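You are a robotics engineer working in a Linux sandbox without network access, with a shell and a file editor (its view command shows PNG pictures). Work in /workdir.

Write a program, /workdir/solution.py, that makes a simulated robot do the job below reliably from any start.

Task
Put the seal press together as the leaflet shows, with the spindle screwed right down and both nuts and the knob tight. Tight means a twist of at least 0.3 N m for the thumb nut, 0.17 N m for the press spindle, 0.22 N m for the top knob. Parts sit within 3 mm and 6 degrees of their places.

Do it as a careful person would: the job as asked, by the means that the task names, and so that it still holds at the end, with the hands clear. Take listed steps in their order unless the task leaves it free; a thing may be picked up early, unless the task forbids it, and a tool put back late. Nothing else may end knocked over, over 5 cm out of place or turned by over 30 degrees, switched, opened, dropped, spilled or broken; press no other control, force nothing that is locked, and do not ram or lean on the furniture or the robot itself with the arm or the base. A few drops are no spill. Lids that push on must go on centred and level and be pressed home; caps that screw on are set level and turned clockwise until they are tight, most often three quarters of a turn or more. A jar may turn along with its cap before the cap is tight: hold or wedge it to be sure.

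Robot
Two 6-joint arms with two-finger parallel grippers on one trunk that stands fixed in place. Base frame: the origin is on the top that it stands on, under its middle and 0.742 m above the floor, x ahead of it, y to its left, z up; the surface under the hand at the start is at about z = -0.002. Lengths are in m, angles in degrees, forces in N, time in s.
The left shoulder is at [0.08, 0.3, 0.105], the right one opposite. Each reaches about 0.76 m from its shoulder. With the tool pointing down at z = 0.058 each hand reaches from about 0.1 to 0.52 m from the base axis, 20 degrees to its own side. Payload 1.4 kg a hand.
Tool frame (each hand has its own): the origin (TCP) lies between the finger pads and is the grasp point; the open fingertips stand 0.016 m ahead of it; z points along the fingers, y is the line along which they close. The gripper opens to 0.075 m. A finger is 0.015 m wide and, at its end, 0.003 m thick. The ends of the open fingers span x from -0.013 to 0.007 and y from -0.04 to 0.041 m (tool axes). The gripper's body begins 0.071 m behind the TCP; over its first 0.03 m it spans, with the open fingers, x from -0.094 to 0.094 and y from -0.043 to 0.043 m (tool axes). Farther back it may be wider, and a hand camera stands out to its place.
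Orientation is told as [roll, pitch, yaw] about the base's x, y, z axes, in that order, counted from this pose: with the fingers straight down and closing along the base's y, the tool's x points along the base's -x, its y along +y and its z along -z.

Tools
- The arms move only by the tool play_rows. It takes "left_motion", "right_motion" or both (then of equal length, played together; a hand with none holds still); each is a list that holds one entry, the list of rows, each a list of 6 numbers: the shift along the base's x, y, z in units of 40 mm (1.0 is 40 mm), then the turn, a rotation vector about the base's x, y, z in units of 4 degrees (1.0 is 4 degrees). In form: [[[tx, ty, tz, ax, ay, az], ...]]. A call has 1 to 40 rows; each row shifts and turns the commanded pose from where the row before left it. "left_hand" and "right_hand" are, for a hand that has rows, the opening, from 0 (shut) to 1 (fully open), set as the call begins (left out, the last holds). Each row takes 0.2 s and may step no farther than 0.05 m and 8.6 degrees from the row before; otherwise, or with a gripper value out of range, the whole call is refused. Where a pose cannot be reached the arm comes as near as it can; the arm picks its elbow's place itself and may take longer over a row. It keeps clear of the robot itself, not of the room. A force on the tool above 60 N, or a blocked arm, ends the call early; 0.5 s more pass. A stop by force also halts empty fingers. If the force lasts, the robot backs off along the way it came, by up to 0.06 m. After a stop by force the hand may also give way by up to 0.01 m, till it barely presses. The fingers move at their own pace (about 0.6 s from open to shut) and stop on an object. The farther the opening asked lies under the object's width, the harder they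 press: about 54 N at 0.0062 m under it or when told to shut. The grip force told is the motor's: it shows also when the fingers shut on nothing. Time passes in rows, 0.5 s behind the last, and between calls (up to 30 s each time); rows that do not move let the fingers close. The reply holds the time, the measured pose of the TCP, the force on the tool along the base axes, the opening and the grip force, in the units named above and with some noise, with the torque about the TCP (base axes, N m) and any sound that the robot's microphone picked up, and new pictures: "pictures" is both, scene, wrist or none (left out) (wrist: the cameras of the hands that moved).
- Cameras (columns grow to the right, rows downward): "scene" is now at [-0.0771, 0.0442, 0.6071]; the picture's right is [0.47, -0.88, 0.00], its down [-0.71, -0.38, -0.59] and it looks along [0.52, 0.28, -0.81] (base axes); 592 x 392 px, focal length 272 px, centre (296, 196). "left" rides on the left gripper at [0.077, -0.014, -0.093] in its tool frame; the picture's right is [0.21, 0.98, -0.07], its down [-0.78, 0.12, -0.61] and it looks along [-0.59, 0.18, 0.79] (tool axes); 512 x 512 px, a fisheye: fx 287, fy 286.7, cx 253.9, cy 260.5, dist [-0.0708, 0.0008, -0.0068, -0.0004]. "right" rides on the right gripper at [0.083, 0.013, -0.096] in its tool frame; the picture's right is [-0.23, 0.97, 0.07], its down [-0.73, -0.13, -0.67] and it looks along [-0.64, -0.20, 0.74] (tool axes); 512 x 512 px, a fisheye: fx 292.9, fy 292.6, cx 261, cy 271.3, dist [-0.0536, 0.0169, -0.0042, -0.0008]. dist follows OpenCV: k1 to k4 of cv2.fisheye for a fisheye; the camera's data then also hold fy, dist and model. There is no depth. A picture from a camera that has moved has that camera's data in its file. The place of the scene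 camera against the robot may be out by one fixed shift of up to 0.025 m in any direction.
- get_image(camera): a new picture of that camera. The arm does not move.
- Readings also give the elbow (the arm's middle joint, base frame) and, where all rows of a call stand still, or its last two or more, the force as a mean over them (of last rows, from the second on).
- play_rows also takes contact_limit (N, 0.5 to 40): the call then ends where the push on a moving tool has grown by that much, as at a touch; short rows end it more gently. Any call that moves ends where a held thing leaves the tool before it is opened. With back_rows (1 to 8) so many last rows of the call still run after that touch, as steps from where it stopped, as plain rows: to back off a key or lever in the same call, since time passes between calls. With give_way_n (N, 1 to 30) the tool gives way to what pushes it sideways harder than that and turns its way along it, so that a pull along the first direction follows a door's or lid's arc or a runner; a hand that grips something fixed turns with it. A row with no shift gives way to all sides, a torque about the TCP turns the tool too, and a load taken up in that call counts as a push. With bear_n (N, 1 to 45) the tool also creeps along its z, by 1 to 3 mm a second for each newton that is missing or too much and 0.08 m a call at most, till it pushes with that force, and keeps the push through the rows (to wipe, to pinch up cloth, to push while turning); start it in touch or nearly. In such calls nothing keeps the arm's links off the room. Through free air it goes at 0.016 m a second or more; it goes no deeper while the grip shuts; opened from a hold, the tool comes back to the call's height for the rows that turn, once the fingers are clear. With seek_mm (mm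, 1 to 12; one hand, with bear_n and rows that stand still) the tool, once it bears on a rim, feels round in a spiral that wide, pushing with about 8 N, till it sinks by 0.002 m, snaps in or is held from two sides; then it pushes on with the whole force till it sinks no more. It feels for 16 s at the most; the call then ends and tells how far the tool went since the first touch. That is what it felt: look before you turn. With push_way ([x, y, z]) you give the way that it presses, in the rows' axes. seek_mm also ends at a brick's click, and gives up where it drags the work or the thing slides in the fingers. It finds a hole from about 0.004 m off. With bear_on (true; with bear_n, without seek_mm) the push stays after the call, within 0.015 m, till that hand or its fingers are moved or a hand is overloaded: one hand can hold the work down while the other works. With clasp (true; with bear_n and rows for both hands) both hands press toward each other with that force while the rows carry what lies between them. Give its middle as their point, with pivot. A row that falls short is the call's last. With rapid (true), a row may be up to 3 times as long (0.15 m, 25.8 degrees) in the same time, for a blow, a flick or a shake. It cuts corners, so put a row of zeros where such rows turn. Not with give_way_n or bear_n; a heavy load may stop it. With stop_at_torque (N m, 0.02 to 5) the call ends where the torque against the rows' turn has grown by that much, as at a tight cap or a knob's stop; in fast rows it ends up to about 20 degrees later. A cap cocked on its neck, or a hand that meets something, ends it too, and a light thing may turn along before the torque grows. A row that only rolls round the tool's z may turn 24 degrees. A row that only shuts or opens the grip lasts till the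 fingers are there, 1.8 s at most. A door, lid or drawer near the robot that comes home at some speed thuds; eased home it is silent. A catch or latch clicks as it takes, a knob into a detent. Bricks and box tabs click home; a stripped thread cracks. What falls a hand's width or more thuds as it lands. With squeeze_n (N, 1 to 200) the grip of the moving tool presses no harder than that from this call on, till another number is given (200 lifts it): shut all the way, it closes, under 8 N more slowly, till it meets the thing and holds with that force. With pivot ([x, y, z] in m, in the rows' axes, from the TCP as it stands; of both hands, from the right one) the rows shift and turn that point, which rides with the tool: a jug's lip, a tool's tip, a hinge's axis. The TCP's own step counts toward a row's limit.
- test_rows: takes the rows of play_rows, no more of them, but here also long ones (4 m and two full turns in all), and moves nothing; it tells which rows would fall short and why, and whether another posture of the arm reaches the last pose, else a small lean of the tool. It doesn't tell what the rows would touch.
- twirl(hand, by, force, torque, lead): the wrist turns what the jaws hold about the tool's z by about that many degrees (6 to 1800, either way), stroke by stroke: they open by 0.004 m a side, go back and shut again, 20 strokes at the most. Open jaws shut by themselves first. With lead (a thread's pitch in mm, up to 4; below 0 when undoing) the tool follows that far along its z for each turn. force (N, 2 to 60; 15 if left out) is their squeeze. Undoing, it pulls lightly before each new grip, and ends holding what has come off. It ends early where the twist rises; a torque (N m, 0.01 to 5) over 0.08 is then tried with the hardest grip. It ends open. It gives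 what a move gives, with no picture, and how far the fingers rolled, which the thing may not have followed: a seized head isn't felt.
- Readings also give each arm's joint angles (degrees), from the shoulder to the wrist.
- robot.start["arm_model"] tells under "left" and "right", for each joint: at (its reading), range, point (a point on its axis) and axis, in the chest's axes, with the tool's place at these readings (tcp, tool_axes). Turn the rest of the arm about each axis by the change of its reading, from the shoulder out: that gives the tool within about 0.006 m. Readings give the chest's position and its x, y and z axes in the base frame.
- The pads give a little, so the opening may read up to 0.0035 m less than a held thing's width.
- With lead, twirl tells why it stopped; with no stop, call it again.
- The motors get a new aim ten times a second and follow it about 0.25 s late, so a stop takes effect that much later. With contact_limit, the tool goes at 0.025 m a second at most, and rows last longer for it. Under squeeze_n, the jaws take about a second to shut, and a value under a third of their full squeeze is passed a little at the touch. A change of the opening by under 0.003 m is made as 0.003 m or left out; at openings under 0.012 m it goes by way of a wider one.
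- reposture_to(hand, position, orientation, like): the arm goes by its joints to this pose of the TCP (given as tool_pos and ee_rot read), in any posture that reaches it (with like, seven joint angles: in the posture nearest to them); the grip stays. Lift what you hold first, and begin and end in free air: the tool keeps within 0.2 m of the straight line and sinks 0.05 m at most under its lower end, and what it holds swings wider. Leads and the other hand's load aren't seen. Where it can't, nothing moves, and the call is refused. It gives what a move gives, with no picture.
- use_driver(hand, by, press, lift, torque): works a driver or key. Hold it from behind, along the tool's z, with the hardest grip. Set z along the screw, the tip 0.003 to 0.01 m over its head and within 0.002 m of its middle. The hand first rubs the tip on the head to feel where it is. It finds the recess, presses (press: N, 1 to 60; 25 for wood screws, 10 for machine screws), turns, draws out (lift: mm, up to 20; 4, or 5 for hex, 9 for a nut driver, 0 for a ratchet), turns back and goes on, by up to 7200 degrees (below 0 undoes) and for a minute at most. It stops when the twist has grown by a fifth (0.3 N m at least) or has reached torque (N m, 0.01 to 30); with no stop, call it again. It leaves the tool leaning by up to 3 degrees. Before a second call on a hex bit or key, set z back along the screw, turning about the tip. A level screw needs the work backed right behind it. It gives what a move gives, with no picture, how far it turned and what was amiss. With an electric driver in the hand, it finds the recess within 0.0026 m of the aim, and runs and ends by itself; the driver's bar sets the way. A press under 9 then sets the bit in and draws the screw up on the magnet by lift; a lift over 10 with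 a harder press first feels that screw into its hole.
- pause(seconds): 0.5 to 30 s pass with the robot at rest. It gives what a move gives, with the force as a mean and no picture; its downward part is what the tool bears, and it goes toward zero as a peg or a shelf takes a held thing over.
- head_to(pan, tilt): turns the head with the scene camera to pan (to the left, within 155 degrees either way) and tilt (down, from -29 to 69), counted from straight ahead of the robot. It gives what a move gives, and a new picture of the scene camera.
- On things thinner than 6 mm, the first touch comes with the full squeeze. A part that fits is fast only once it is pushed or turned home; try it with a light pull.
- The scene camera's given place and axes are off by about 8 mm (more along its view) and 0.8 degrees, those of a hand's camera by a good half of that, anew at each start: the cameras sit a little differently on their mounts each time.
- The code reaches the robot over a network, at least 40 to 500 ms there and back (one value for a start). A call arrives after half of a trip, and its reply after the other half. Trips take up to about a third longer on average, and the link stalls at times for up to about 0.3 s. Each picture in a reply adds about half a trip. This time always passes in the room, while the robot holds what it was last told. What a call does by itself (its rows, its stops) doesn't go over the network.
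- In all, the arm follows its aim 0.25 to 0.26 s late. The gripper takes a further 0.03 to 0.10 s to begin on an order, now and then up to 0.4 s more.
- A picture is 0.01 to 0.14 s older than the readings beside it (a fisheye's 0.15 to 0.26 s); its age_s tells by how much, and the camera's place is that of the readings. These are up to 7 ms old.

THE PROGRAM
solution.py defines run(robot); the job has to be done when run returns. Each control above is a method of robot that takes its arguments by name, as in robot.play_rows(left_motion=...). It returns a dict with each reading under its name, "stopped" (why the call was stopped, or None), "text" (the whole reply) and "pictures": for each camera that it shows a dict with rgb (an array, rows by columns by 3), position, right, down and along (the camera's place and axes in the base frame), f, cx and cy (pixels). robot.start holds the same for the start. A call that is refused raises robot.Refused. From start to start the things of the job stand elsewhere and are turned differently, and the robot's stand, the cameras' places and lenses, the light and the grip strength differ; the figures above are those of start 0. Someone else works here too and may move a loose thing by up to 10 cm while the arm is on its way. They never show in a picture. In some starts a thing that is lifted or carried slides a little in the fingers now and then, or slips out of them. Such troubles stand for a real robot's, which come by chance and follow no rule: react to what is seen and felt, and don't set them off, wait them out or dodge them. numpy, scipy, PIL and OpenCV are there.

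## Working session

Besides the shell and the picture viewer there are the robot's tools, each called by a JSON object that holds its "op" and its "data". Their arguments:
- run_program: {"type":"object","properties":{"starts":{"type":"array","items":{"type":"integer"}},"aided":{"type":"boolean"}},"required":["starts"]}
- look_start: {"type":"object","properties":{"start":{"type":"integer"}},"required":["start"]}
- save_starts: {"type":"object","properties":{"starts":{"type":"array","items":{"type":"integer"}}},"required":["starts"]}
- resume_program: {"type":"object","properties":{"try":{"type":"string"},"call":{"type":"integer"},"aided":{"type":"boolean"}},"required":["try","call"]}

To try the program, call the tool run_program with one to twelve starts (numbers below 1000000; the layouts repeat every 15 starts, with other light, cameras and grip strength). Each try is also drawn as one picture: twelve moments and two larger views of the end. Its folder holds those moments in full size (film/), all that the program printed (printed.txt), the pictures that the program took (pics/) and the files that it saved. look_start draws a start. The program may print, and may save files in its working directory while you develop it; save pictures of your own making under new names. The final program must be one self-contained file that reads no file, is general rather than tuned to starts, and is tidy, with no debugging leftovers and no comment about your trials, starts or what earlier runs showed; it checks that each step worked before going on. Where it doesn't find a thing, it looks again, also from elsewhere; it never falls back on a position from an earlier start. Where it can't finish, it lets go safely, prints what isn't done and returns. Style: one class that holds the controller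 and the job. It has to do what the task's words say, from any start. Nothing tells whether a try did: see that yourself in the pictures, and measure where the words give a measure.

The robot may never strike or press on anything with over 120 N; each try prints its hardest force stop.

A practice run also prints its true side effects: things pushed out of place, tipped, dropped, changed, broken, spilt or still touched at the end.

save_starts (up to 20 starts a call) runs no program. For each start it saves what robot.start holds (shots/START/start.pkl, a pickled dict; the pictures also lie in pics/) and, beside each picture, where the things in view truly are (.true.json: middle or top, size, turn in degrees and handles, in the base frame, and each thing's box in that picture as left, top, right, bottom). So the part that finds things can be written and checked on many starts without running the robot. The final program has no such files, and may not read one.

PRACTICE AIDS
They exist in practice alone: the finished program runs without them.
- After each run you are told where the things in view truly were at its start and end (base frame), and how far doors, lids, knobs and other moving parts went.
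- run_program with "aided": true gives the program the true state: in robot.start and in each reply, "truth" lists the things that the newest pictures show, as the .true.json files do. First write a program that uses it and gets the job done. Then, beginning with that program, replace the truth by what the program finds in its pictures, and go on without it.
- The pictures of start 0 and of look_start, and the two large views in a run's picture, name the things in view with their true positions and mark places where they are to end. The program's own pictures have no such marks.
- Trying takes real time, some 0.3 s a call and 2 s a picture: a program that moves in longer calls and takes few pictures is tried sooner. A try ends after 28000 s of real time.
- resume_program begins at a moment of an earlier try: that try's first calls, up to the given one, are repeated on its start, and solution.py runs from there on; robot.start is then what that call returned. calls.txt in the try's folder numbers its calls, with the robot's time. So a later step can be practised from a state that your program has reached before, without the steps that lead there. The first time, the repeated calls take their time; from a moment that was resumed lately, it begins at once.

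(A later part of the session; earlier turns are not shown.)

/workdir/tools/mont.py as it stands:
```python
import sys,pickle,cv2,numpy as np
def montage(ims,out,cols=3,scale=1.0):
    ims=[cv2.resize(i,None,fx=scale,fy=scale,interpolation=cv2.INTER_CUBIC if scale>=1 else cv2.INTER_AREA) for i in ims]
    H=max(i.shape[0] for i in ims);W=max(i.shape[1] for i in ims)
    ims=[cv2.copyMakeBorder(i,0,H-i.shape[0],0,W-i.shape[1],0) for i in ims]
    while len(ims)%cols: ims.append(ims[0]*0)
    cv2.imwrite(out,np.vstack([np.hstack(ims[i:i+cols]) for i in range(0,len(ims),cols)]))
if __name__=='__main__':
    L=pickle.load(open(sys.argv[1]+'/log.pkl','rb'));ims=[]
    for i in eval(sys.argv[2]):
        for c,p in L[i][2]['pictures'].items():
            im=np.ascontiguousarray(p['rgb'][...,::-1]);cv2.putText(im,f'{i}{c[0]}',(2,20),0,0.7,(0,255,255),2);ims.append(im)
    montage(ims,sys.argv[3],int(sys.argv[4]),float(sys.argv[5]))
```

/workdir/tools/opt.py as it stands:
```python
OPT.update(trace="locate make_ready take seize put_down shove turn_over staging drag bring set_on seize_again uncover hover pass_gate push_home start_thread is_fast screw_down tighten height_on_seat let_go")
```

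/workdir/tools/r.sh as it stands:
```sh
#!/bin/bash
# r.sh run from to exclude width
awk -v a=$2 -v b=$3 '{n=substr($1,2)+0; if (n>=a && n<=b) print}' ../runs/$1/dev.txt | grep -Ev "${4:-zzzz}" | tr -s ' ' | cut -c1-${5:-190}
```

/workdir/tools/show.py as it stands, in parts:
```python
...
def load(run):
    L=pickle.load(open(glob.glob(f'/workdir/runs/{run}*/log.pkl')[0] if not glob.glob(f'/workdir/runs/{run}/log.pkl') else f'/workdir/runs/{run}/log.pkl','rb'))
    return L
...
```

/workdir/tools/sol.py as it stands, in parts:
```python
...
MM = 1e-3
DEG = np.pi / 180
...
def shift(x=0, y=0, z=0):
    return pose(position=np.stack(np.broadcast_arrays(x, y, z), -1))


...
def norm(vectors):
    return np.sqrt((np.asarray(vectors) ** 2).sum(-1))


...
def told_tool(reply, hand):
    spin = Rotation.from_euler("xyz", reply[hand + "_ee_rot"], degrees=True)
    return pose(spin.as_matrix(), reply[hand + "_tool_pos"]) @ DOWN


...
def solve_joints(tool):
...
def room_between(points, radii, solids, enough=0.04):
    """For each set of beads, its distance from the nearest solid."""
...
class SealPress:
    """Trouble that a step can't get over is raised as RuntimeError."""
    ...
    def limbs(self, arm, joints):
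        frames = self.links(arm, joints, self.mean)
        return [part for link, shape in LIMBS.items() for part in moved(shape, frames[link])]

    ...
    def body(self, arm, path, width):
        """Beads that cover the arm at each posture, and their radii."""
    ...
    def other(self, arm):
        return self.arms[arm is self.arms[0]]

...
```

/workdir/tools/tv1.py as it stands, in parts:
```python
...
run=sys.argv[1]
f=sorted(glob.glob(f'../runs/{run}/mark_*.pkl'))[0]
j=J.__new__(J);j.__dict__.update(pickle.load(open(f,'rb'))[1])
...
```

```bash
cd /workdir; grep -c "would meet" runs/0[234]*/dev.txt | grep -v ":0" | tr '\n' ' '; echo; grep -ho "would meet [a-z ']*" runs/0[234]*/dev.txt | sort | uniq -c; cd tools; ./r.sh 046_start134 156 215 "see |> " 210 | head -40
```

```text
runs/023_start42/dev.txt:1 runs/027_start57/dev.txt:3 runs/027_start60/dev.txt:1 runs/028_start74/dev.txt:2 runs/036_start84/dev.txt:1 runs/042_start89/dev.txt:28 runs/043_start104/dev.txt:1 runs/046_start119/dev.txt:1 runs/046_start134/dev.txt:24 
     47 would meet the other arm
     15 would meet the robot's body
[164 288s] < seize None w 22.7 F [-0.6 5.7 0.1] M [0.01 -0.07 0.03] tcp [71.2 -94.8 31.7] part [-342.5 -20.3 2.1] tilt [0.4 0.3] yaw -42.3 [0.068 -0.089 0.011] yaw -90.0 tilt 0
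[166 291s] < take None w 22.7 F [-0.4 -0.3 -2.2] M [-0.01 -0.04 0.05] tcp [71.6 -93.1 67.3] part [-341.2 -19. 37.7] tilt [0.5 0.1] yaw -42.4 [0.068 -0.087 0.045] yaw -90.0 tilt 0
[167 294s] STOPPED play_rows stopped in row 7 (left hand): the held thing left the tool; the commanded pose is now the measured one
[167 294s] !!! TROUBLE the left arm stopped in row 7 (left hand): the held thing left the tool; the commanded pose is now the measured one @ fit>bring>travel>glide
[173 302s] === MARK recovered cpu 37 wall 357
[173 302s] < height_on_seat None w 11.9 F [-2.1 5.0 -4.0] M [0.0 -0.04 -0.01] tcp [216.6 -29.1 170.1] [0.124 -0.133 0.005] yaw -36.0 tilt 90
[175 306s] FOUND sleeve True face 90 sc 0.92 col 0.60 len 170 chi 0 [132. -131. 10.] err [3. -4.6 4.5] true [0.124 -0.133 0.005] yaw -36.0 tilt 90
[177 313s] FOUND sleeve True face 90 sc 0.99 col 0.69 len 178 chi 0 [122. -144. 10.] err [3. -4.6 4.7] true [0.124 -0.133 0.005] yaw -36.0 tilt 90
[179 322s] FOUND sleeve True face 90 sc 0.90 col 0.59 len 264 chi 1 [131. -131. 10.] err [2.5 -4.2 5.2] true [0.124 -0.133 0.005] yaw -36.0 tilt 90
[181 331s] FOUND sleeve True face 90 sc 0.91 col 0.56 len 213 chi 0 [131. -131. 10.] err [2.8 -4.6 5.] true [0.124 -0.133 0.005] yaw -36.0 tilt 90
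[181 331s] < locate None w 75.1 F [-0.3 -1.6 2.1] M [-0.01 -0.08 -0.03] tcp [132.5 -130.9 101.1] [0.124 -0.133 0.005] yaw -36.0 tilt 90
[181 331s] < staging (left,[-4.8 -0. 26.4],[111.3 -24.7 9.4]) w 75.1 F [-0.3 -1.6 2.1] M [-0.01 -0.08 -0.03] tcp [132.5 -130.9 101.1] [0.124 -0.133 0.005] yaw -36.0 tilt 90
[192 354s] < seize None w 22.7 F [-0.1 4.2 0.7] M [0.05 0.05 -0.01] tcp [130.3 -130.1 13.9] part [-345.4 -93. 14.] tilt [55.8 13.] yaw 146.7 [0.123 -0.133 0.005] yaw -36.0 tilt 90
[194 356s] < take None w 22.7 F [0.0 -0.3 -2.5] M [-0.1 0.04 0.03] tcp [134.1 -124.8 47.] part [-338.8 -91.5 47.] tilt [55.8 13.1] yaw 57.7 [0.126 -0.127 0.038] yaw -36.0 tilt 90
[196 362s] < hover None w 22.7 F [0.6 0.4 1.2] M [0.03 0.07 -0.04] tcp [112.6 -3.3 23.2] part [-266.2 0.2 23.7] tilt [38.3 42.6] yaw -128.9 [0.112 -0.006 0.014] yaw 0.0 tilt 89
[203 371s] < let_go None w 34.8 F [0.1 -0.7 -1.5] M [-0.05 0.02 -0.05] tcp [114.4 -6.2 55.]
[203 371s] < put_down None w 34.8 F [0.1 -0.7 -1.5] M [-0.05 0.02 -0.05] tcp [114.4 -6.2 55.]
[205 374s] FOUND sleeve True face 90 sc 0.87 col 0.59 len 218 chi 0 [112. -3. 10.] err [0.9 -4. 4.9] true [0.111 -0.007 0.005] yaw -1.0 tilt 90
[205 374s] < locate None w 74.8 F [0.0 0.0 -1.0] M [-0.03 0.04 -0.02] tcp [112. 2.5 98.6] [0.111 -0.007 0.005] yaw -1.0 tilt 90
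[205 374s] < make_ready [-4. 0. 28.1] w 74.8 F [0.0 0.0 -1.0] M [-0.03 0.04 -0.02] tcp [112. 2.5 98.6] [0.111 -0.007 0.005] yaw -1.0 tilt 90
[206 381s] TEXT ["left hand out of reach approached as far as the arm can: row 10 (row 10: the arm would meet the robot's body; short by 0.005 m and 0.0 degrees)"]
[215 395s] < seize None w 22.7 F [-0.2 7.2 7.2] M [0.13 0.02 -0.07] tcp [112.4 0.1 14.2] part [-265.5 1. 14.1] tilt [37.9 43.] yaw 153.2 [0.111 -0.008 0.005] yaw 0.0 tilt 90
```

```bash
cd /workdir/tools && export OMP_NUM_THREADS=1 OPENBLAS_NUM_THREADS=1; cat > tv2.py <<'E'
from sol import *
from show import load
for run in ('042_start89','046_start134','043_start104','046_start119','036_start84','046_start121'):
    L=load(run);f=sorted(glob.glob(f'../runs/{run}/mark_*.pkl'))[1]
    j=SealPress.__new__(SealPress);j.__dict__.update(pickle.load(open(f,'rb'))[1])
    last=None
    for i,(n,k,r) in enumerate(L):
        for a in j.arms:
            if a.hand+'_motion' not in k:continue
            o=j.other(a);q,qo=(solve_joints(shift(*-x.foot)@told_tool(r,x.hand)) for x in (a,o))
            pts,rad=j.body(a,[q],0.05)
            c=[room_between(pts,rad,[s],0.15)[0]/MM for s in j.limbs(o,qo)[:3]+j.furniture]
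            hit='would meet' in r['text']
            own=j.arms.index(a);c=c[:6]+c[9-3*own:12-3*own]
            if (hit or min(c[:3])<70 or min(c[6:])<45) and (last is None or norm(q-last)>6*DEG):
                last=q
                print(run[-6:],i,a.hand[0],(r['text'].split('would meet')[1][:12] if hit else ' -').ljust(12),(q/DEG).round(),np.round(c))
E
python3 tv2.py | tr -s ' ' | head -70
```

```text
tart89 131 l - [-91. 21. 81. 57. -0. -1.] [ 56. 62. 119. 71. 42. 39. 92. 112. 67.]
tart89 133 l the other a [-96. 16. 54. 79. -2. 55.] [ 74. 79. 150. 150. 135. 54. 150. 150. 150.]
tart89 134 l the other a [-96. 21. 61. 75. -2. 55.] [ 54. 59. 137. 150. 78. 55. 150. 150. 101.]
tart89 161 l - [-86. 31. 76. 67. -1. -61.] [58. 83. 87. 39. 39. 27. 64. 98. 52.]
tart89 166 l - [-86. 32. 81. 62. -1. -62.] [ 59. 105. 94. 37. 19. 25. 58. 100. 46.]
tart89 170 l - [-85. 31. 77. 66. -2. -61.] [60. 84. 86. 39. 38. 28. 63. 99. 51.]
tart89 498 l the robot's [-89. -10. 128. 57. -1. -11.] [150. 150. 150. 46. 18. 38. 150. 150. 150.]
tart89 766 l - [-76. 45. 55. 76. -2. 69.] [ 68. 101. 75. 150. 140. 141. 78. 91. 66.]
tart89 767 l - [-77. 50. 48. 77. -2. 69.] [ 56. 105. 63. 150. 102. 134. 67. 82. 57.]
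tart89 773 l - [-77. 50. 53. 71. -2. 69.] [ 53. 103. 60. 134. 102. 133. 54. 79. 54.]
tart89 779 l - [-77. 49. 50. 77. -2. 69.] [ 57. 103. 64. 150. 104. 134. 68. 82. 57.]
tart89 780 l - [-77. 44. 54. 78. -2. 69.] [ 69. 88. 76. 150. 134. 140. 84. 90. 65.]
art134 127 l - [-91. 22. 79. 57. -2. -2.] [ 50. 56. 111. 74. 50. 45. 87. 109. 60.]
art134 129 l the other a [-97. 18. 67. 72. -2. 68.] [ 53. 58. 140. 150. 70. 46. 150. 150. 94.]
art134 156 l - [-85. 30. 79. 65. -2. -61.] [ 61. 85. 84. 41. 34. 22. 62. 100. 51.]
art134 162 l - [-85. 32. 83. 59. -1. -62.] [ 58. 110. 91. 41. 17. 24. 50. 96. 43.]
art134 165 l - [-85. 31. 78. 66. -2. -62.] [59. 84. 82. 45. 35. 26. 63. 97. 53.]
art134 178 l - [-90. 19. 91. 35. 2. 44.] [ 47. 67. 108. 86. 78. 96. 59. 81. 40.]
art134 180 l - [-83. 31. 68. 60. -1. 0.] [ 51. 59. 61. 100. 56. 88. 65. 83. 35.]
art134 184 l - [-82. 32. 79. 53. -12. 42.] [ 62. 93. 69. 76. 97. 108. 48. 62. 48.]
art134 190 l - [-83. 34. 82. 46. -12. 43.] [ 53. 117. 66. 75. 97. 101. 37. 52. 36.]
art134 193 l - [-83. 32. 79. 52. -11. 43.] [ 59. 92. 66. 75. 97. 107. 45. 57. 44.]
art134 206 l the robot's [-81. -19. 141. 18. -6. 9.] [150. 150. 150. 28. 26. 46. 150. 150. 150.]
art134 569 l the robot's [-90. -11. 119. 66. -2. -4.] [150. 150. 150. 64. 36. 39. 150. 150. 150.]
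art134 933 l - [-76. 48. 50. 77. -2. 70.] [ 61. 104. 68. 150. 103. 138. 72. 87. 63.]
art134 939 l - [-77. 50. 54. 71. -2. 69.] [ 53. 102. 60. 150. 99. 133. 57. 81. 56.]
art134 944 l - [-77. 50. 49. 76. -2. 70.] [ 53. 102. 60. 150. 99. 133. 61. 80. 56.]
art134 946 l - [-77. 43. 54. 77. -2. 70.] [ 68. 82. 75. 150. 143. 141. 79. 89. 67.]
art104 125 l - [-91. 22. 79. 57. -1. -2.] [ 53. 59. 117. 72. 43. 39. 91. 112. 65.]
art104 137 l - [-92. 20. 74. 73. -2. 5.] [ 70. 75. 123. 109. 24. 41. 150. 150. 101.]
art104 139 l - [-92. 28. 71. 71. -2. 8.] [ 42. 47. 117. 71. 29. 48. 101. 98. 75.]
art104 141 l - [-92. 36. 69. 69. -2. 11.] [ 16. 70. 120. 32. 38. 52. 73. 67. 54.]
art104 148 l - [-92. 38. 74. 63. -2. 11.] [ 11. 69. 130. 27. 17. 42. 51. 62. 21.]
art104 151 l - [-92. 37. 68. 69. -2. 11.] [ 13. 71. 121. 29. 40. 53. 70. 64. 50.]
art104 483 l the robot's [-91. -12. 121. 65. -2. -4.] [150. 150. 150. 65. 35. 37. 150. 150. 150.]
art104 754 l - [-77. 47. 52. 76. -2. 69.] [ 64. 108. 71. 150. 134. 138. 73. 88. 63.]
art104 755 l - [-77. 51. 47. 77. -2. 70.] [ 55. 104. 62. 150. 101. 133. 63. 82. 57.]
art104 760 l - [-77. 50. 53. 71. -2. 69.] [ 54. 104. 61. 135. 102. 133. 55. 80. 55.]
art104 764 l - [-77. 51. 48. 75. -2. 68.] [ 54. 103. 61. 150. 101. 132. 60. 79. 55.]
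art104 767 l - [-77. 44. 52. 77. -3. 68.] [ 69. 83. 76. 150. 140. 140. 81. 88. 67.]
art119 160 l - [-91. 22. 79. 58. -2. -2.] [ 48. 54. 117. 71. 45. 32. 89. 111. 63.]
art119 162 l - [-85. 30. 79. 66. -1. -65.] [ 59. 86. 91. 34. 40. 37. 66. 104. 48.]
art119 167 l - [-85. 31. 82. 61. -1. -65.] [ 61. 105. 95. 34. 23. 36. 57. 104. 48.]
art119 559 l the robot's [-91. -11. 120. 65. -2. -3.] [150. 150. 150. 62. 31. 33. 150. 150. 150.]
art119 812 l - [-77. 48. 51. 76. -2. 69.] [ 57. 102. 64. 150. 100. 133. 67. 81. 56.]
art119 813 l - [-77. 52. 46. 78. -2. 69.] [ 50. 98. 57. 150. 96. 129. 62. 76. 51.]
art119 816 l - [-77. 51. 51. 73. -2. 69.] [ 51. 99. 58. 134. 97. 130. 55. 77. 51.]
art119 819 l - [-77. 50. 57. 68. -2. 69.] [ 51. 101. 73. 133. 97. 130. 42. 72. 52.]
art119 821 l - [-77. 50. 51. 74. -2. 68.] [ 50. 99. 57. 133. 97. 130. 56. 75. 49.]
art119 824 l - [-77. 42. 57. 75. -2. 68.] [ 68. 92. 75. 114. 134. 139. 82. 89. 64.]
tart84 691 l the robot's [ -5. -37. 144. 64. 9. 54.] [150. 150. 150. 150. 150. 150. 150. 150. 150.]
art121 14 r - [89. 14. 96. 40. 2. -1.] [ 54. 81. 129. 65. 20. 40. 73. 108. 66.]
art121 16 r - [ 86. 22. 95. 31. 9. -12.] [ 35. 68. 107. 61. 44. 56. 35. 74. 40.]
art121 22 r - [ 87. 25. 96. 26. 9. -12.] [ 23. 90. 114. 32. 43. 47. 21. 47. 28.]
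art121 25 r - [ 86. 22. 95. 32. 9. -13.] [ 34. 66. 108. 62. 44. 57. 35. 74. 39.]
```

{"op": "resume_program", "data": {"try": "046_start116", "call": 647, "aided": true}}

```text
start 116: the program ran to its end; ended at 1772 s after 463 calls; force stops 0; side effects: none; picture: runs/047_start116/film.png
truly, at the start (base frame, m): counter die middle [0.524, -0.326, 0.009], turned 15.0 degrees; spring sleeve middle [0.133, -0.016, 0.017], turned 29.0 degrees; spring sleeve middle [0.669, -0.254, 0.017], turned 30.0 degrees; die plate middle [0.308, 0.097, 0.017], turned 152.0 degrees; press bridge middle [0.115, -0.135, 0.011], turned 148.0 degrees; fly arm middle [0.468, -0.057, 0.014], turned 168.0 degrees; thumb nut middle [0.192, 0.053, 0.008], turned 45.0 degrees; thumb nut middle [0.571, -0.267, 0.008], turned -21.0 degrees; press spindle middle [0.596, -0.141, 0.016], turned 15.0 degrees; top knob middle [0.246, 0.244, 0.014], turned -96.0 degrees; spindle block middle [0.494, -0.224, 0.018], turned -17.0 degrees; leaflet middle [0.553, 0.114, 0.134], turned -42.0 degrees
truly, at the end (base frame, m): counter die middle [0.339, -0.133, 0.026], turned 47.0 degrees; spring sleeve middle [0.387, -0.176, 0.04], turned -30.0 degrees; spring sleeve middle [0.288, -0.091, 0.04], turned 37.0 degrees; die plate middle [0.338, -0.134, 0.061], turned -41.0 degrees; press bridge middle [0.338, -0.133, 0.099], turned -41.0 degrees; fly arm middle [0.339, -0.134, 0.146], turned 170.0 degrees; thumb nut middle [0.387, -0.175, 0.114], turned 9.0 degrees; thumb nut middle [0.289, -0.091, 0.114], turned 8.0 degrees; press spindle middle [0.338, -0.133, 0.115], turned -10.0 degrees; top knob middle [0.338, -0.133, 0.157], turned -29.0 degrees; spindle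 block middle [0.494, -0.224, 0.018], turned -17.0 degrees
Trouble: the spindle is held end for end.
The seal press is put together.
```

```bash
cd /workdir/tools && ./r.sh 047_start116 0 150 "see (base|die|sleeve|plate|bridge|nut|fly|knob|block|cand)|> |< (lower|sink|settle)" 200 | head -50
```

```text
[0 988s] resumed /workdir/runs/046_start116/mark_0647_spindle.pkl 0.000223606797750004
[0 988s] === MARK spindle cpu 1 wall 0
[0 988s] k 1.0392 table [0.39] base [341.06 -133.04 -0.31] 138.98
[0 988s] right off [-0.09 -0.14 0.05 -1.59 -1.84 4.86] shift [-6.04 1.63 -0.9] give [0.01 -0.02 0.34 1.1] play [-0.03 -0.01 0. 0.02 0.02 0.02] mount [3.69 -4.37 0.85 0.56 0.2 -0.2]
[0 988s] < height_on_seat None w 75.1 F [3.7 2.7 2.4] M [-0.01 0.06 0.05] tcp [290.9 -93.5 182.] [0.596 -0.141 0.016] yaw 15.0 tilt 90
[2 991s] FOUND spindle True face 90 sc 0.53 col 0.32 len 201 chi 2 [602. -142. 17.] err [13.5 -0.4 1.] true [0.596 -0.141 0.016] yaw 15.0 tilt 90
[4 999s] FOUND spindle True face 90 sc 0.58 col 0.48 len 268 chi 0 [602. -143. 17.] err [13.7 -0.2 1.3] true [0.596 -0.141 0.016] yaw 15.0 tilt 90
[4 999s] < locate None w 75.1 F [0.2 -0.9 1.3] M [0.06 0.11 -0.01] tcp [555.8 -152.8 108.4] [0.596 -0.141 0.016] yaw 15.0 tilt 90
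[4 999s] < make_ready [-4. 0. 45.6] w 75.1 F [0.2 -0.9 1.3] M [0.06 0.11 -0.01] tcp [555.8 -152.8 108.4] [0.596 -0.141 0.016] yaw 15.0 tilt 90
[24 1026s] see spindle OK sc 0.61 sh 1.00 len 321 d 0.18 chi 1 [0.8 0.7 -0.8 0.7 0.2 -0.1] err [14.1 -0.2 1.] true [0.596 -0.141 0.016] yaw 15.0 tilt 90
[26 1029s] see spindle OK sc 0.65 sh 1.00 len 325 d 0.18 chi 1 [0.4 0.3 -0.9 0.7 0.2 -0.3] err [14.4 0.1 0.8] true [0.596 -0.141 0.016] yaw 15.0 tilt 90
[30 1034s] < seize None w 32.0 F [-7.7 -1.9 -0.6] M [0.05 -0.01 0.04] tcp [600.7 -143.4 19.2] part [-220.2 -191.6 16.6] tilt [33.4 46.6] yaw -93.3 [0.597 -0.142 0.016] yaw 27.0 tilt 90
[32 1037s] !!! TROUBLE the spindle is held end for end @ fit>take>sight_load
[53 1062s] < hover None w 32.0 F [-1.8 0.7 -0.6] M [0.02 0.09 -0.07] tcp [437.1 -308.5 27.3] part [-152.9 90.7 24.4] tilt [-43.3 -37.5] yaw 31.3 [0.435 -0.307 0.025] yaw 2.0 tilt 91
[63 1071s] < let_go None w 43.9 F [1.0 0.8 -3.0] M [-0.02 -0.04 -0.05] tcp [449.9 -308.7 63.]
[63 1071s] < put_down None w 43.9 F [1.0 0.8 -3.0] M [-0.02 -0.04 -0.05] tcp [449.9 -308.7 63.]
[63 1071s] === MARK recovered cpu 13 wall 80
[63 1071s] < height_on_seat None w 43.9 F [1.0 0.8 -3.0] M [-0.02 -0.04 -0.05] tcp [449.9 -308.7 63.] [0.44 -0.299 0.016] yaw 90.0 tilt 90
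[65 1074s] FOUND spindle True face 90 sc 0.74 col 0.62 len 290 chi 6 [449. -301. 16.] err [1.3 -1.5 0.6] true [0.44 -0.299 0.016] yaw 90.0 tilt 90
[65 1074s] < locate None w 74.8 F [-3.8 -0.9 -2.5] M [0.05 -0.03 0.07] tcp [438.4 -306.8 106.] [0.44 -0.299 0.016] yaw 90.0 tilt 90
[65 1074s] < staging (right,[-5. -0. 41.9],[387.3 -346.2 16.8]) w 74.8 F [-3.8 -0.9 -2.5] M [0.05 -0.03 0.07] tcp [438.4 -306.8 106.] [0.44 -0.299 0.016] yaw 90.0 tilt 90
[67 1082s] see spindle OK sc 0.73 sh 1.00 len 300 d 0.16 chi 2 [-2.1 0.2 -0.1 0.3 3.1 -0.4] err [1.3 -1.6 0.6] true [0.44 -0.299 0.016] yaw 90.0 tilt 90
[70 1086s] see spindle OK sc 0.69 sh 1.00 len 371 d 0.13 chi 1 [0. 0.5 -0.4 0.4 1. 0.1] err [1.1 -1.4 0.3] true [0.44 -0.299 0.016] yaw 90.0 tilt 90
[72 1088s] see spindle OK sc 0.65 sh 1.00 len 392 d 0.12 chi 0 [0. 0.3 -0.3 0.6 0.1 0.1] err [0.9 -1.3 0.3] true [0.44 -0.299 0.016] yaw 90.0 tilt 90
[76 1093s] < seize None w 31.6 F [-3.8 0.1 2.6] M [0.02 -0.01 0.02] tcp [449. -301.7 19.8] part [-153.5 81. 17.9] tilt [-43.7 -36.9] yaw 45.4 [0.44 -0.3 0.016] yaw 90.0 tilt 90
[78 1095s] see spindle held OK sc 0.72 sh 0.73 len 307 d 0.10 chi 2 [-0.7 0.3 -0.4 0.5 1.6 -0.2] err [0.4 -1.3 0.7] true [0.439 -0.3 0.049] yaw 90.0 tilt 91
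[78 1095s] < take None w 31.6 F [1.0 -0.1 -4.2] M [-0.01 0.01 0.05] tcp [447.7 -301.4 53.6] part [-152.2 81.7 50.3] tilt [-43.8 -36.8] yaw 45.3 [0.439 -0.3 0.049] yaw 90.0 tilt 91
[80 1104s] < hover None w 31.6 F [-0.8 0.9 0.1] M [0.07 0.01 0.09] tcp [367.7 -383.8 30.7] part [-169.6 125.1 25.7] tilt [-11.1 56.2] yaw -138.5 [0.371 -0.376 0.026] yaw -23.0 tilt 87
[89 1112s] < let_go None w 43.5 F [1.0 -0.1 -1.7] M [-0.04 -0.06 0.05] tcp [370.1 -385.4 58.5]
[89 1112s] < put_down None w 43.5 F [1.0 -0.1 -1.7] M [-0.04 -0.06 0.05] tcp [370.1 -385.4 58.5]
[91 1117s] FOUND spindle True face 90 sc 0.65 col 0.64 len 302 chi 9 [362. -383. 15.] err [-4.2 1.3 -1.4] true [0.37 -0.378 0.016] yaw -30.0 tilt 90
[91 1117s] < locate None w 75.1 F [-4.7 1.6 -1.4] M [-0.05 -0.02 -0.04] tcp [367.2 -382.3 107.9] [0.37 -0.378 0.016] yaw -30.0 tilt 90
[91 1117s] < make_ready [-5.7 0. 50.2] w 75.1 F [-4.7 1.6 -1.4] M [-0.05 -0.02 -0.04] tcp [367.2 -382.3 107.9] [0.37 -0.378 0.016] yaw -30.0 tilt 90
[94 1128s] see spindle OK sc 0.66 sh 1.00 len 307 d 0.19 chi 6 [1. 3.8 0.7 -1.6 -0.3 0.] err [-1.7 -1.1 -2.] true [0.37 -0.378 0.016] yaw -30.0 tilt 90
[96 1130s] see spindle OK sc 0.67 sh 1.00 len 311 d 0.18 chi 1 [0.5 -0.2 0.1 -1. -0.4 -0.] err [-1.4 -1.3 -2.1] true [0.37 -0.378 0.016] yaw -30.0 tilt 90
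[100 1135s] < seize None w 31.3 F [-3.9 1.9 2.2] M [-0.12 -0.01 -0.01] tcp [361.5 -392.2 19.4] part [-170.3 128.5 12.9] tilt [-10.5 56.3] yaw 96.9 [0.371 -0.378 0.016] yaw -30.0 tilt 91
[102 1137s] see spindle held OK sc 0.69 sh 0.70 len 233 d 0.17 chi 0 [0.6 -0.5 -0.3 -0.4 -0.4 0.] err [-3.1 -2.2 -1.9] true [0.364 -0.392 0.047] yaw -30.0 tilt 91
[102 1137s] < take None w 31.3 F [-0.7 0.3 -3.2] M [-0.02 0.01 -0.05] tcp [353.6 -407. 50.9] part [-173.7 144.3 43.1] tilt [-10.6 56.3] yaw 96.0 [0.364 -0.392 0.047] yaw -30.0 tilt 91
[104 1145s] see spindle held OK sc 0.64 sh 0.72 len 233 d 0.17 chi 5 [1.9 0.5 -3.4 -0. -1.7 0.3] err [3.8 -1. 1.2] true [0.335 -0.129 0.151] yaw 111.0 tilt 2
[104 1145s] < bring [-0.8 -0.3 78.9] w 31.3 F [-0.7 0.6 0.2] M [0.01 0.06 -0.04] tcp [334.4 -125.7 166.8] part [4.7 -1.7 112.6] tilt [-1.3 0.9] yaw 178.9 [0.335 -0.129 0.151] yaw 111.0 tilt 2
[106 1148s] see spindle held OK sc 0.65 sh 0.72 len 233 d 0.17 chi 5 [1.8 0.5 -2.8 0.2 -1.8 0.2] err [2.5 0.6 -0.2] true [0.339 -0.134 0.147] yaw 112.0 tilt 3
[108 1151s] see spindle held OK sc 0.65 sh 0.72 len 233 d 0.17 chi 2 [1.2 0.4 -2.3 0.1 -1.2 -0.1] err [3.4 0. 0.2] true [0.339 -0.134 0.148] yaw 112.0 tilt 2
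[109 1154s] < hover None w 31.3 F [-0.1 -1.2 -0.2] M [-0.02 0.08 0.02] tcp [337.1 -128.8 164.4] part [-0.6 -0.6 109.6] tilt [0.1 0.1] yaw 179.9 [0.338 -0.132 0.149] yaw 112.0 tilt 2
[119 1165s] see spindle held OK sc 0.66 sh 0.72 len 233 d 0.17 chi 2 [0.8 0.7 -1.9 0.5 -0.9 -0.] err [2.7 -0.2 0.] true [0.338 -0.133 0.146] yaw 112.0 tilt 2
[121 1169s] < hover None w 31.3 F [-0.5 0.0 -1.5] M [0.05 0.04 -0.02] tcp [336.4 -129.2 164.9] part [-0.2 0.3 109.8] tilt [-0.2 -0.2] yaw 179.9 [0.337 -0.133 0.149] yaw 112.0 tilt 2
[126 1173s] < pass_gate [-0.8 -0.3 78.9] w 31.3 F [1.0 2.3 0.0] M [0.04 0.07 -0.01] tcp [337.8 -129.3 156.2] part [-1.5 -0.5 101.5] tilt [0.2 -0.3] yaw -179.6 [0.339 -0.133 0.14] yaw 113.0 tilt 2
[134 1180s] < push_home None w 31.3 F [-2.5 -0.8 3.6] M [0.46 0.14 -0.02] tcp [337.6 -130. 144.3] part [-1.9 -0.2 90.] tilt [0.3 0.2] yaw 179.9 [0.338 -0.133 0.128] yaw 112.0 tilt 0
[136 1183s] < let_go None w 43.2 F [1.1 1.6 -2.0] M [0.11 0.05 -0.05] tcp [342.2 -132.5 178.4]
[136 1183s] < set_on None w 43.2 F [1.1 1.6 -2.0] M [0.11 0.05 -0.05] tcp [342.2 -132.5 178.4] [0.338 -0.133 0.128] yaw 112.0 tilt 0
[138 1189s] see spindle OK sc 0.73 sh 1.00 len 299 d 0.19 chi 4 [0.1 -1.4 -1.9 0.6 0. 0.6] err [2.7 -1.4 -0.5] true [0.338 -0.133 0.128] yaw 112.0 tilt 0
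```

{"op": "run_program", "data": {"starts": [137,138,140,141,142,143,144,145,146,147,148,149], "aided": true}}

```text
start 137: the program ran to its end; ended at 1343 s after 769 calls; force stops 0; side effects: none; picture: runs/048_start137/film.png
truly, at the start (base frame, m): counter die middle [0.285, -0.45, 0.0], turned -60.0 degrees; spring sleeve middle [0.129, 0.124, 0.008], turned 12.0 degrees; spring sleeve middle [0.202, -0.15, 0.008], turned 24.0 degrees; die plate middle [0.205, 0.199, 0.008], turned -66.0 degrees; press bridge middle [0.407, 0.152, 0.002], turned 68.0 degrees; fly arm middle [0.435, -0.304, 0.004], turned -74.0 degrees; thumb nut middle [0.182, -0.206, -0.001], turned -84.0 degrees; thumb nut middle [0.217, -0.393, -0.001], turned -99.0 degrees; press spindle middle [0.275, -0.291, 0.006], turned 162.0 degrees; top knob middle [0.329, -0.026, 0.005], turned 150.0 degrees; spindle block middle [0.322, -0.36, 0.008], turned -39.0 degrees; leaflet middle [0.59, -0.272, 0.126], turned -86.0 degrees
truly, at the end (base frame, m): counter die middle [0.28, -0.162, 0.016], turned -14.0 degrees; spring sleeve middle [0.281, -0.103, 0.029], turned 25.0 degrees; spring sleeve middle [0.281, -0.224, 0.029], turned -52.0 degrees; die plate middle [0.281, -0.163, 0.049], turned -90.0 degrees; press bridge middle [0.281, -0.163, 0.084], turned 90.0 degrees; fly arm middle [0.28, -0.163, 0.128], turned 24.0 degrees; thumb nut middle [0.281, -0.223, 0.098], turned 48.0 degrees; thumb nut middle [0.281, -0.102, 0.098], turned 172.0 degrees; press spindle middle [0.281, -0.163, 0.099], turned -66.0 degrees; top knob middle [0.281, -0.163, 0.138], turned 155.0 degrees; spindle block middle [0.322, -0.36, 0.008], turned -39.0 degrees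; leaflet middle [0.59, -0.272, 0.126], turned -86.0 degrees
The seal press is put together.

start 138: the program ran to its end; ended at 1772 s after 936 calls; force stops 0; side effects: none; picture: runs/048_start138/film.png
truly, at the start (base frame, m): counter die middle [0.211, -0.237, 0.007], turned -135.0 degrees; spring sleeve middle [0.346, -0.497, 0.015], turned 87.0 degrees; spring sleeve middle [0.163, 0.009, 0.015], turned -61.0 degrees; die plate middle [0.43, -0.106, 0.015], turned -154.0 degrees; press bridge middle [0.222, 0.254, 0.009], turned -57.0 degrees; fly arm middle [0.49, -0.261, 0.011], turned -96.0 degrees; thumb nut middle [0.314, 0.162, 0.006], turned -79.0 degrees; thumb nut middle [0.191, -0.397, 0.006], turned -86.0 degrees; press spindle middle [0.326, -0.385, 0.013], turned 143.0 degrees; top knob middle [0.086, 0.015, 0.012], turned 138.0 degrees; spindle block middle [0.37, -0.282, 0.015], turned -81.0 degrees; leaflet middle [0.622, -0.007, 0.122], turned -84.0 degrees
truly, at the end (base frame, m): counter die middle [0.309, -0.097, 0.023], turned -97.0 degrees; spring sleeve middle [0.303, -0.033, 0.038], turned 164.0 degrees; spring sleeve middle [0.316, -0.161, 0.038], turned 151.0 degrees; die plate middle [0.31, -0.098, 0.058], turned -84.0 degrees; press bridge middle [0.31, -0.096, 0.096], turned -85.0 degrees; fly arm middle [0.31, -0.096, 0.143], turned -143.0 degrees; thumb nut middle [0.316, -0.161, 0.111], turned 19.0 degrees; thumb nut middle [0.304, -0.033, 0.111], turned -163.0 degrees; press spindle middle [0.31, -0.096, 0.112], turned 127.0 degrees; top knob middle [0.31, -0.096, 0.153], turned -144.0 degrees; spindle block middle [0.37, -0.282, 0.015], turned -81.0 degrees
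Trouble: the nut does not catch its thread.
Trouble: the right arm stopped in row 4 (right hand): the held thing left the tool; the commanded pose is now the measured one.
The seal press is put together.

start 140: the program ran to its end; ended at 1673 s after 957 calls; force stops 0; side effects: none; picture: runs/048_start140/film.png
truly, at the start (base frame, m): counter die middle [0.387, -0.062, 0.003], turned 96.0 degrees; spring sleeve middle [0.611, -0.351, 0.011], turned 87.0 degrees; spring sleeve middle [0.348, 0.103, 0.011], turned 4.0 degrees; die plate middle [0.212, -0.172, 0.011], turned -55.0 degrees; press bridge middle [0.235, 0.207, 0.005], turned 44.0 degrees; fly arm middle [0.516, -0.134, 0.008], turned -43.0 degrees; thumb nut middle [0.408, -0.155, 0.002], turned -49.0 degrees; thumb nut middle [0.353, -0.292, 0.002], turned -6.0 degrees; press spindle middle [0.446, -0.263, 0.033], turned 62.0 degrees; top knob middle [0.239, 0.016, 0.008], turned 142.0 degrees; spindle block middle [0.446, -0.263, 0.012], turned -39.0 degrees; leaflet middle [0.54, 0.13, 0.121], turned -52.0 degrees
truly, at the end (base frame, m): counter die middle [0.311, -0.131, 0.019], turned 102.0 degrees; spring sleeve middle [0.272, -0.083, 0.033], turned 141.0 degrees; spring sleeve middle [0.349, -0.179, 0.033], turned 78.0 degrees; die plate middle [0.31, -0.13, 0.053], turned -52.0 degrees; press bridge middle [0.311, -0.13, 0.088], turned -52.0 degrees; fly arm middle [0.311, -0.13, 0.133], turned 41.0 degrees; thumb nut middle [0.349, -0.178, 0.103], turned -120.0 degrees; thumb nut middle [0.272, -0.083, 0.103], turned 23.0 degrees; press spindle middle [0.311, -0.13, 0.104], turned -48.0 degrees; top knob middle [0.311, -0.13, 0.144], turned 99.0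 degrees; spindle block middle [0.448, -0.264, 0.012], turned -39.0 degrees
Trouble: the plate is not where it was.
The seal press is put together.

start 141: the program ran to its end; ended at 1296 s after 720 calls; force stops 0; side effects: none; picture: runs/048_start141/film.png
truly, at the start (base frame, m): counter die middle [0.391, 0.502, 0.002], turned -108.0 degrees; spring sleeve middle [0.128, 0.117, 0.009], turned 46.0 degrees; spring sleeve middle [0.246, -0.142, 0.009], turned 171.0 degrees; die plate middle [0.119, 0.528, 0.009], turned 140.0 degrees; press bridge middle [0.198, 0.405, 0.004], turned 167.0 degrees; fly arm middle [0.37, 0.152, 0.006], turned 125.0 degrees; thumb nut middle [0.132, -0.017, 0.001], turned -54.0 degrees; thumb nut middle [0.246, 0.011, 0.001], turned 98.0 degrees; press spindle middle [0.325, -0.035, 0.03], turned -30.0 degrees; top knob middle [0.396, 0.306, 0.006], turned 93.0 degrees; leaflet middle [0.599, 0.12, 0.135], turned -88.0 degrees; spindle block middle [0.325, -0.035, 0.01], turned -55.0 degrees
truly, at the end (base frame, m): counter die middle [0.262, 0.192, 0.017], turned -166.0 degrees; spring sleeve middle [0.263, 0.133, 0.03], turned 44.0 degrees; spring sleeve middle [0.263, 0.251, 0.03], turned -22.0 degrees; die plate middle [0.263, 0.191, 0.049], turned -91.0 degrees; press bridge middle [0.263, 0.192, 0.084], turned 90.0 degrees; fly arm middle [0.263, 0.192, 0.127], turned -178.0 degrees; thumb nut middle [0.263, 0.251, 0.098], turned 111.0 degrees; thumb nut middle [0.262, 0.133, 0.098], turned -80.0 degrees; press spindle middle [0.263, 0.192, 0.099], turned -88.0 degrees; top knob middle [0.263, 0.192, 0.137], turned -159.0 degrees; spindle block middle [0.327, -0.037, 0.01], turned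 -54.0 degrees
The seal press is put together.

start 142: the program ran to its end; ended at 1781 s after 955 calls; force stops 0; side effects: none; picture: runs/048_start142/film.png
truly, at the start (base frame, m): counter die middle [0.469, -0.339, 0.007], turned -168.0 degrees; spring sleeve middle [0.114, -0.125, 0.015], turned 160.0 degrees; spring sleeve middle [0.714, -0.287, 0.015], turned -159.0 degrees; die plate middle [0.148, 0.004, 0.015], turned -56.0 degrees; press bridge middle [0.224, 0.128, 0.009], turned -61.0 degrees; fly arm middle [0.27, -0.292, 0.011], turned -52.0 degrees; thumb nut middle [0.295, -0.194, 0.006], turned -138.0 degrees; thumb nut middle [0.449, -0.117, 0.006], turned 138.0 degrees; press spindle middle [0.536, -0.175, 0.014], turned -16.0 degrees; top knob middle [0.324, -0.031, 0.012], turned 123.0 degrees; spindle block middle [0.505, -0.255, 0.016], turned -47.0 degrees; leaflet middle [0.62, 0.058, 0.126], turned -46.0 degrees
truly, at the end (base frame, m): counter die middle [0.338, -0.141, 0.023], turned -94.0 degrees; spring sleeve middle [0.386, -0.184, 0.038], turned 102.0 degrees; spring sleeve middle [0.292, -0.097, 0.038], turned -94.0 degrees; die plate middle [0.338, -0.14, 0.058], turned 138.0 degrees; press bridge middle [0.338, -0.14, 0.095], turned 138.0 degrees; fly arm middle [0.338, -0.14, 0.141], turned 45.0 degrees; thumb nut middle [0.292, -0.098, 0.11], turned -87.0 degrees; thumb nut middle [0.385, -0.183, 0.11], turned -121.0 degrees; press spindle middle [0.338, -0.14, 0.111], turned -47.0 degrees; top knob middle [0.338, -0.14, 0.152], turned 62.0 degrees; spindle block middle [0.505, -0.255, 0.016], turned -47.0 degrees
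The seal press is put together.

start 143: the program ran to its end; ended at 1296 s after 779 calls; force stops 0; side effects: none; picture: runs/048_start143/film.png
truly, at the start (base frame, m): counter die middle [0.62, -0.306, -0.001], turned 92.0 degrees; spring sleeve middle [0.172, -0.124, 0.007], turned -172.0 degrees; spring sleeve middle [0.237, 0.183, 0.007], turned -78.0 degrees; die plate middle [0.255, 0.071, 0.007], turned 94.0 degrees; press bridge middle [0.412, -0.039, 0.001], turned 21.0 degrees; fly arm middle [0.64, -0.176, 0.003], turned 127.0 degrees; thumb nut middle [0.36, -0.267, -0.002], turned 170.0 degrees; thumb nut middle [0.333, -0.333, -0.002], turned 118.0 degrees; press spindle middle [0.487, -0.093, 0.027], turned 66.0 degrees; top knob middle [0.252, -0.24, 0.004], turned 144.0 degrees; spindle block middle [0.487, -0.093, 0.007], turned -25.0 degrees; leaflet middle [0.581, 0.097, 0.123], turned -42.0 degrees
truly, at the end (base frame, m): counter die middle [0.315, -0.12, 0.014], turned 124.0 degrees; spring sleeve middle [0.356, -0.161, 0.027], turned 123.0 degrees; spring sleeve middle [0.275, -0.08, 0.027], turned -109.0 degrees; die plate middle [0.315, -0.121, 0.045], turned -45.0 degrees; press bridge middle [0.314, -0.12, 0.079], turned -45.0 degrees; fly arm middle [0.314, -0.121, 0.121], turned 156.0 degrees; thumb nut middle [0.356, -0.161, 0.093], turned 131.0 degrees; thumb nut middle [0.274, -0.08, 0.093], turned 110.0 degrees; press spindle middle [0.314, -0.12, 0.093], turned 156.0 degrees; top knob middle [0.314, -0.12, 0.131], turned 81.0 degrees
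The seal press is put together.

start 144: the program ran to its end; ended at 1628 s after 894 calls; force stops 0; side effects: none; picture: runs/048_start144/film.png
truly, at the start (base frame, m): counter die middle [0.137, 0.217, 0.001], turned -115.0 degrees; spring sleeve middle [0.322, 0.116, 0.009], turned -2.0 degrees; spring sleeve middle [0.178, -0.019, 0.009], turned 123.0 degrees; die plate middle [0.363, 0.521, 0.009], turned -5.0 degrees; press bridge middle [0.672, 0.302, 0.003], turned 101.0 degrees; fly arm middle [0.181, 0.356, 0.006], turned -49.0 degrees; thumb nut middle [0.297, 0.418, 0.0], turned 141.0 degrees; thumb nut middle [0.128, 0.07, 0.0], turned -145.0 degrees; press spindle middle [0.395, 0.113, 0.008], turned 157.0 degrees; top knob middle [0.439, 0.325, 0.006], turned 68.0 degrees; leaflet middle [0.537, 0.022, 0.115], turned -137.0 degrees; spindle block middle [0.209, 0.074, 0.01], turned -145.0 degrees
truly, at the end (base frame, m): counter die middle [0.332, 0.231, 0.017], turned -60.0 degrees; spring sleeve middle [0.287, 0.188, 0.032], turned 10.0 degrees; die plate middle [0.332, 0.23, 0.052], turned 43.0 degrees; press bridge middle [0.333, 0.231, 0.088], turned -137.0 degrees; fly arm middle [0.333, 0.231, 0.135], turned -26.0 degrees; thumb nut middle [0.286, 0.188, 0.104], turned 9.0 degrees; thumb nut middle [0.378, 0.274, 0.104], turned -134.0 degrees; press spindle middle [0.333, 0.231, 0.104], turned -23.0 degrees; top knob middle [0.333, 0.231, 0.145], turned -120.0 degrees; spindle block middle [0.209, 0.074, 0.01], turned -145.0 degrees
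Trouble: the left arm stopped in row 12 (left hand): the held thing left the tool; the commanded pose is now the measured one.
Trouble: the die is not in the fingers.
The seal press is put together.

start 145: the program ran to its end; ended at 1456 s after 813 calls; force stops 0; side effects: none; picture: runs/048_start145/film.png
truly, at the start (base frame, m): counter die middle [0.096, 0.003, 0.005], turned -123.0 degrees; spring sleeve middle [0.167, 0.353, 0.013], turned -7.0 degrees; spring sleeve middle [0.654, 0.269, 0.013], turned 40.0 degrees; die plate middle [0.517, 0.397, 0.013], turned 158.0 degrees; press bridge middle [0.4, 0.494, 0.007], turned -173.0 degrees; fly arm middle [0.205, -0.097, 0.009], turned 61.0 degrees; thumb nut middle [0.17, 0.127, 0.004], turned 145.0 degrees; thumb nut middle [0.091, 0.115, 0.004], turned -99.0 degrees; press spindle middle [0.316, 0.027, 0.034], turned -170.0 degrees; top knob middle [0.255, 0.252, 0.01], turned 85.0 degrees; spindle block middle [0.316, 0.027, 0.013], turned -156.0 degrees; leaflet middle [0.596, 0.014, 0.139], turned -135.0 degrees
truly, at the end (base frame, m): counter die middle [0.317, 0.211, 0.021], turned -104.0 degrees; spring sleeve middle [0.273, 0.167, 0.035], turned -106.0 degrees; die plate middle [0.317, 0.21, 0.055], turned -135.0 degrees; press bridge middle [0.317, 0.21, 0.091], turned -135.0 degrees; fly arm middle [0.318, 0.21, 0.136], turned 153.0 degrees; thumb nut middle [0.273, 0.167, 0.106], turned -104.0 degrees; thumb nut middle [0.361, 0.254, 0.106], turned 58.0 degrees; press spindle middle [0.317, 0.21, 0.106], turned 64.0 degrees; top knob middle [0.317, 0.21, 0.147], turned -63.0 degrees; spindle block middle [0.317, 0.026, 0.013], turned -156.0 degrees
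Trouble: the bridge is not in the fingers.
Trouble: the left arm stopped in row 4 (left hand): the held thing left the tool; the commanded pose is now the measured one.
The seal press is put together.

start 146: the program ran to its end; ended at 1927 s after 1318 calls; force stops 0; side effects: none; picture: runs/048_start146/film.png
truly, at the start (base frame, m): counter die middle [0.524, -0.326, 0.009], turned 15.0 degrees; spring sleeve middle [0.133, -0.016, 0.017], turned 29.0 degrees; spring sleeve middle [0.669, -0.254, 0.017], turned 30.0 degrees; die plate middle [0.308, 0.097, 0.017], turned 152.0 degrees; press bridge middle [0.115, -0.135, 0.011], turned 148.0 degrees; fly arm middle [0.468, -0.057, 0.014], turned 168.0 degrees; thumb nut middle [0.192, 0.053, 0.008], turned 45.0 degrees; thumb nut middle [0.571, -0.267, 0.008], turned -21.0 degrees; press spindle middle [0.596, -0.141, 0.016], turned 15.0 degrees; top knob middle [0.246, 0.244, 0.014], turned -96.0 degrees; spindle block middle [0.494, -0.224, 0.018], turned -17.0 degrees; leaflet middle [0.553, 0.114, 0.134], turned -42.0 degrees
truly, at the end (base frame, m): counter die middle [0.337, -0.133, 0.026], turned 59.0 degrees; spring sleeve middle [0.387, -0.174, 0.04], turned -32.0 degrees; spring sleeve middle [0.288, -0.091, 0.04], turned 40.0 degrees; die plate middle [0.337, -0.133, 0.061], turned -41.0 degrees; press bridge middle [0.338, -0.132, 0.099], turned -41.0 degrees; fly arm middle [0.338, -0.133, 0.146], turned 176.0 degrees; thumb nut middle [0.387, -0.175, 0.114], turned 8.0 degrees; thumb nut middle [0.289, -0.091, 0.114], turned 6.0 degrees; press spindle middle [0.338, -0.132, 0.115], turned 86.0 degrees; top knob middle [0.338, -0.132, 0.157], turned -8.0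 degrees; spindle block middle [0.494, -0.224, 0.018], turned -17.0 degrees
The seal press is put together.

start 147: the program ran to its end; ended at 1744 s after 1001 calls; force stops 0; side effects: none; picture: runs/048_start147/film.png
truly, at the start (base frame, m): counter die middle [0.521, -0.504, 0.005], turned 30.0 degrees; spring sleeve middle [0.174, 0.084, 0.013], turned -28.0 degrees; die plate middle [0.448, -0.115, 0.013], turned -54.0 degrees; press bridge middle [0.165, -0.096, 0.007], turned -152.0 degrees; fly arm middle [0.738, -0.32, 0.01], turned -104.0 degrees; thumb nut middle [0.258, -0.364, 0.004], turned 70.0 degrees; thumb nut middle [0.07, 0.048, 0.004], turned -2.0 degrees; press spindle middle [0.511, -0.405, 0.011], turned -71.0 degrees; top knob middle [0.256, 0.004, 0.01], turned 149.0 degrees; spindle block middle [0.534, -0.35, 0.014], turned -71.0 degrees; leaflet middle [0.587, -0.007, 0.133], turned -54.0 degrees
truly, at the end (base frame, m): counter die middle [0.355, -0.209, 0.021], turned 70.0 degrees; spring sleeve middle [0.316, -0.163, 0.035], turned 159.0 degrees; spring sleeve middle [0.393, -0.258, 0.035], turned -95.0 degrees; die plate middle [0.355, -0.211, 0.055], turned -51.0 degrees; press bridge middle [0.354, -0.21, 0.09], turned 129.0 degrees; fly arm middle [0.354, -0.209, 0.135], turned 175.0 degrees; thumb nut middle [0.394, -0.257, 0.105], turned -10.0 degrees; thumb nut middle [0.316, -0.163, 0.105], turned -161.0 degrees; press spindle middle [0.354, -0.21, 0.105], turned 85.0 degrees; top knob middle [0.354, -0.21, 0.145], turned 160.0 degrees; spindle block middle [0.534, -0.35, 0.014], turned -71.0 degrees
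Trouble: the sleeve is not where it was.
The seal press is put together.

start 148: the program ran to its end; ended at 1379 s after 844 calls; force stops 0; side effects: none; picture: runs/048_start148/film.png
truly, at the start (base frame, m): counter die middle [0.11, 0.085, 0.006], turned -139.0 degrees; spring sleeve middle [0.07, -0.089, 0.014], turned 166.0 degrees; spring sleeve middle [0.486, -0.433, 0.014], turned 65.0 degrees; die plate middle [0.497, -0.27, 0.014], turned -88.0 degrees; press bridge middle [0.316, 0.217, 0.008], turned -145.0 degrees; fly arm middle [0.421, -0.078, 0.011], turned 57.0 degrees; thumb nut middle [0.262, -0.279, 0.005], turned -168.0 degrees; thumb nut middle [0.33, -0.388, 0.005], turned -103.0 degrees; press spindle middle [0.411, -0.215, 0.013], turned 3.0 degrees; top knob middle [0.204, -0.08, 0.011], turned -142.0 degrees; spindle block middle [0.348, -0.308, 0.015], turned 36.0 degrees; leaflet middle [0.654, -0.142, 0.133], turned -85.0 degrees
truly, at the end (base frame, m): counter die middle [0.298, -0.118, 0.022], turned 157.0 degrees; spring sleeve middle [0.303, -0.18, 0.036], turned 110.0 degrees; spring sleeve middle [0.292, -0.056, 0.036], turned 142.0 degrees; die plate middle [0.298, -0.118, 0.056], turned -85.0 degrees; press bridge middle [0.298, -0.118, 0.092], turned -85.0 degrees; fly arm middle [0.298, -0.118, 0.138], turned 82.0 degrees; thumb nut middle [0.303, -0.179, 0.107], turned -29.0 degrees; thumb nut middle [0.292, -0.056, 0.107], turned 82.0 degrees; press spindle middle [0.298, -0.118, 0.108], turned 83.0 degrees; top knob middle [0.298, -0.118, 0.148], turned 31.0 degrees; spindle block middle [0.348, -0.308, 0.015], turned 36.0 degrees
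The seal press is put together.

start 149: the program ran to its end; ended at 1834 s after 1166 calls; force stops 0; side effects: none; picture: runs/048_start149/film.png
truly, at the start (base frame, m): counter die middle [0.171, 0.14, 0.003], turned -99.0 degrees; spring sleeve middle [0.386, -0.004, 0.011], turned 90.0 degrees; spring sleeve middle [0.069, -0.088, 0.011], turned -91.0 degrees; die plate middle [0.555, 0.245, 0.011], turned -116.0 degrees; press bridge middle [0.404, 0.475, 0.005], turned 44.0 degrees; fly arm middle [0.221, -0.136, 0.007], turned -145.0 degrees; thumb nut middle [0.475, 0.094, 0.002], turned -92.0 degrees; thumb nut middle [0.07, 0.127, 0.002], turned -120.0 degrees; press spindle middle [0.282, 0.035, 0.01], turned -58.0 degrees; top knob middle [0.412, 0.295, 0.008], turned -52.0 degrees; leaflet middle [0.543, -0.081, 0.134], turned -139.0 degrees; spindle block middle [0.185, 0.001, 0.011], turned -92.0 degrees
truly, at the end (base frame, m): spring sleeve middle [0.265, 0.111, 0.033], turned 86.0 degrees; die plate middle [0.311, 0.152, 0.053], turned 42.0 degrees; press bridge middle [0.311, 0.152, 0.089], turned 42.0 degrees; fly arm middle [0.311, 0.152, 0.134], turned -25.0 degrees; thumb nut middle [0.264, 0.111, 0.104], turned 121.0 degrees; thumb nut middle [0.358, 0.193, 0.104], turned 142.0 degrees; press spindle middle [0.311, 0.152, 0.105], turned 64.0 degrees; top knob middle [0.311, 0.152, 0.145], turned 125.0 degrees; spindle block middle [0.185, 0.001, 0.011], turned -92.0 degrees
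Trouble: the left arm stopped in row 15 (left hand): the held thing left the tool; the commanded pose is now the measured one.
Trouble: the left arm stopped in row 7 (left hand): the held thing left the tool; the commanded pose is now the measured one.
Trouble: the fingers met something at the sleeve.
Trouble: the fingers met something at the sleeve.
Trouble: the fingers met something at the sleeve.
Trouble: the left arm stopped in row 5 (left hand): the held thing left the tool; the commanded pose is now the measured one.
Trouble: the spindle is not in the fingers.
The seal press is put together.
```

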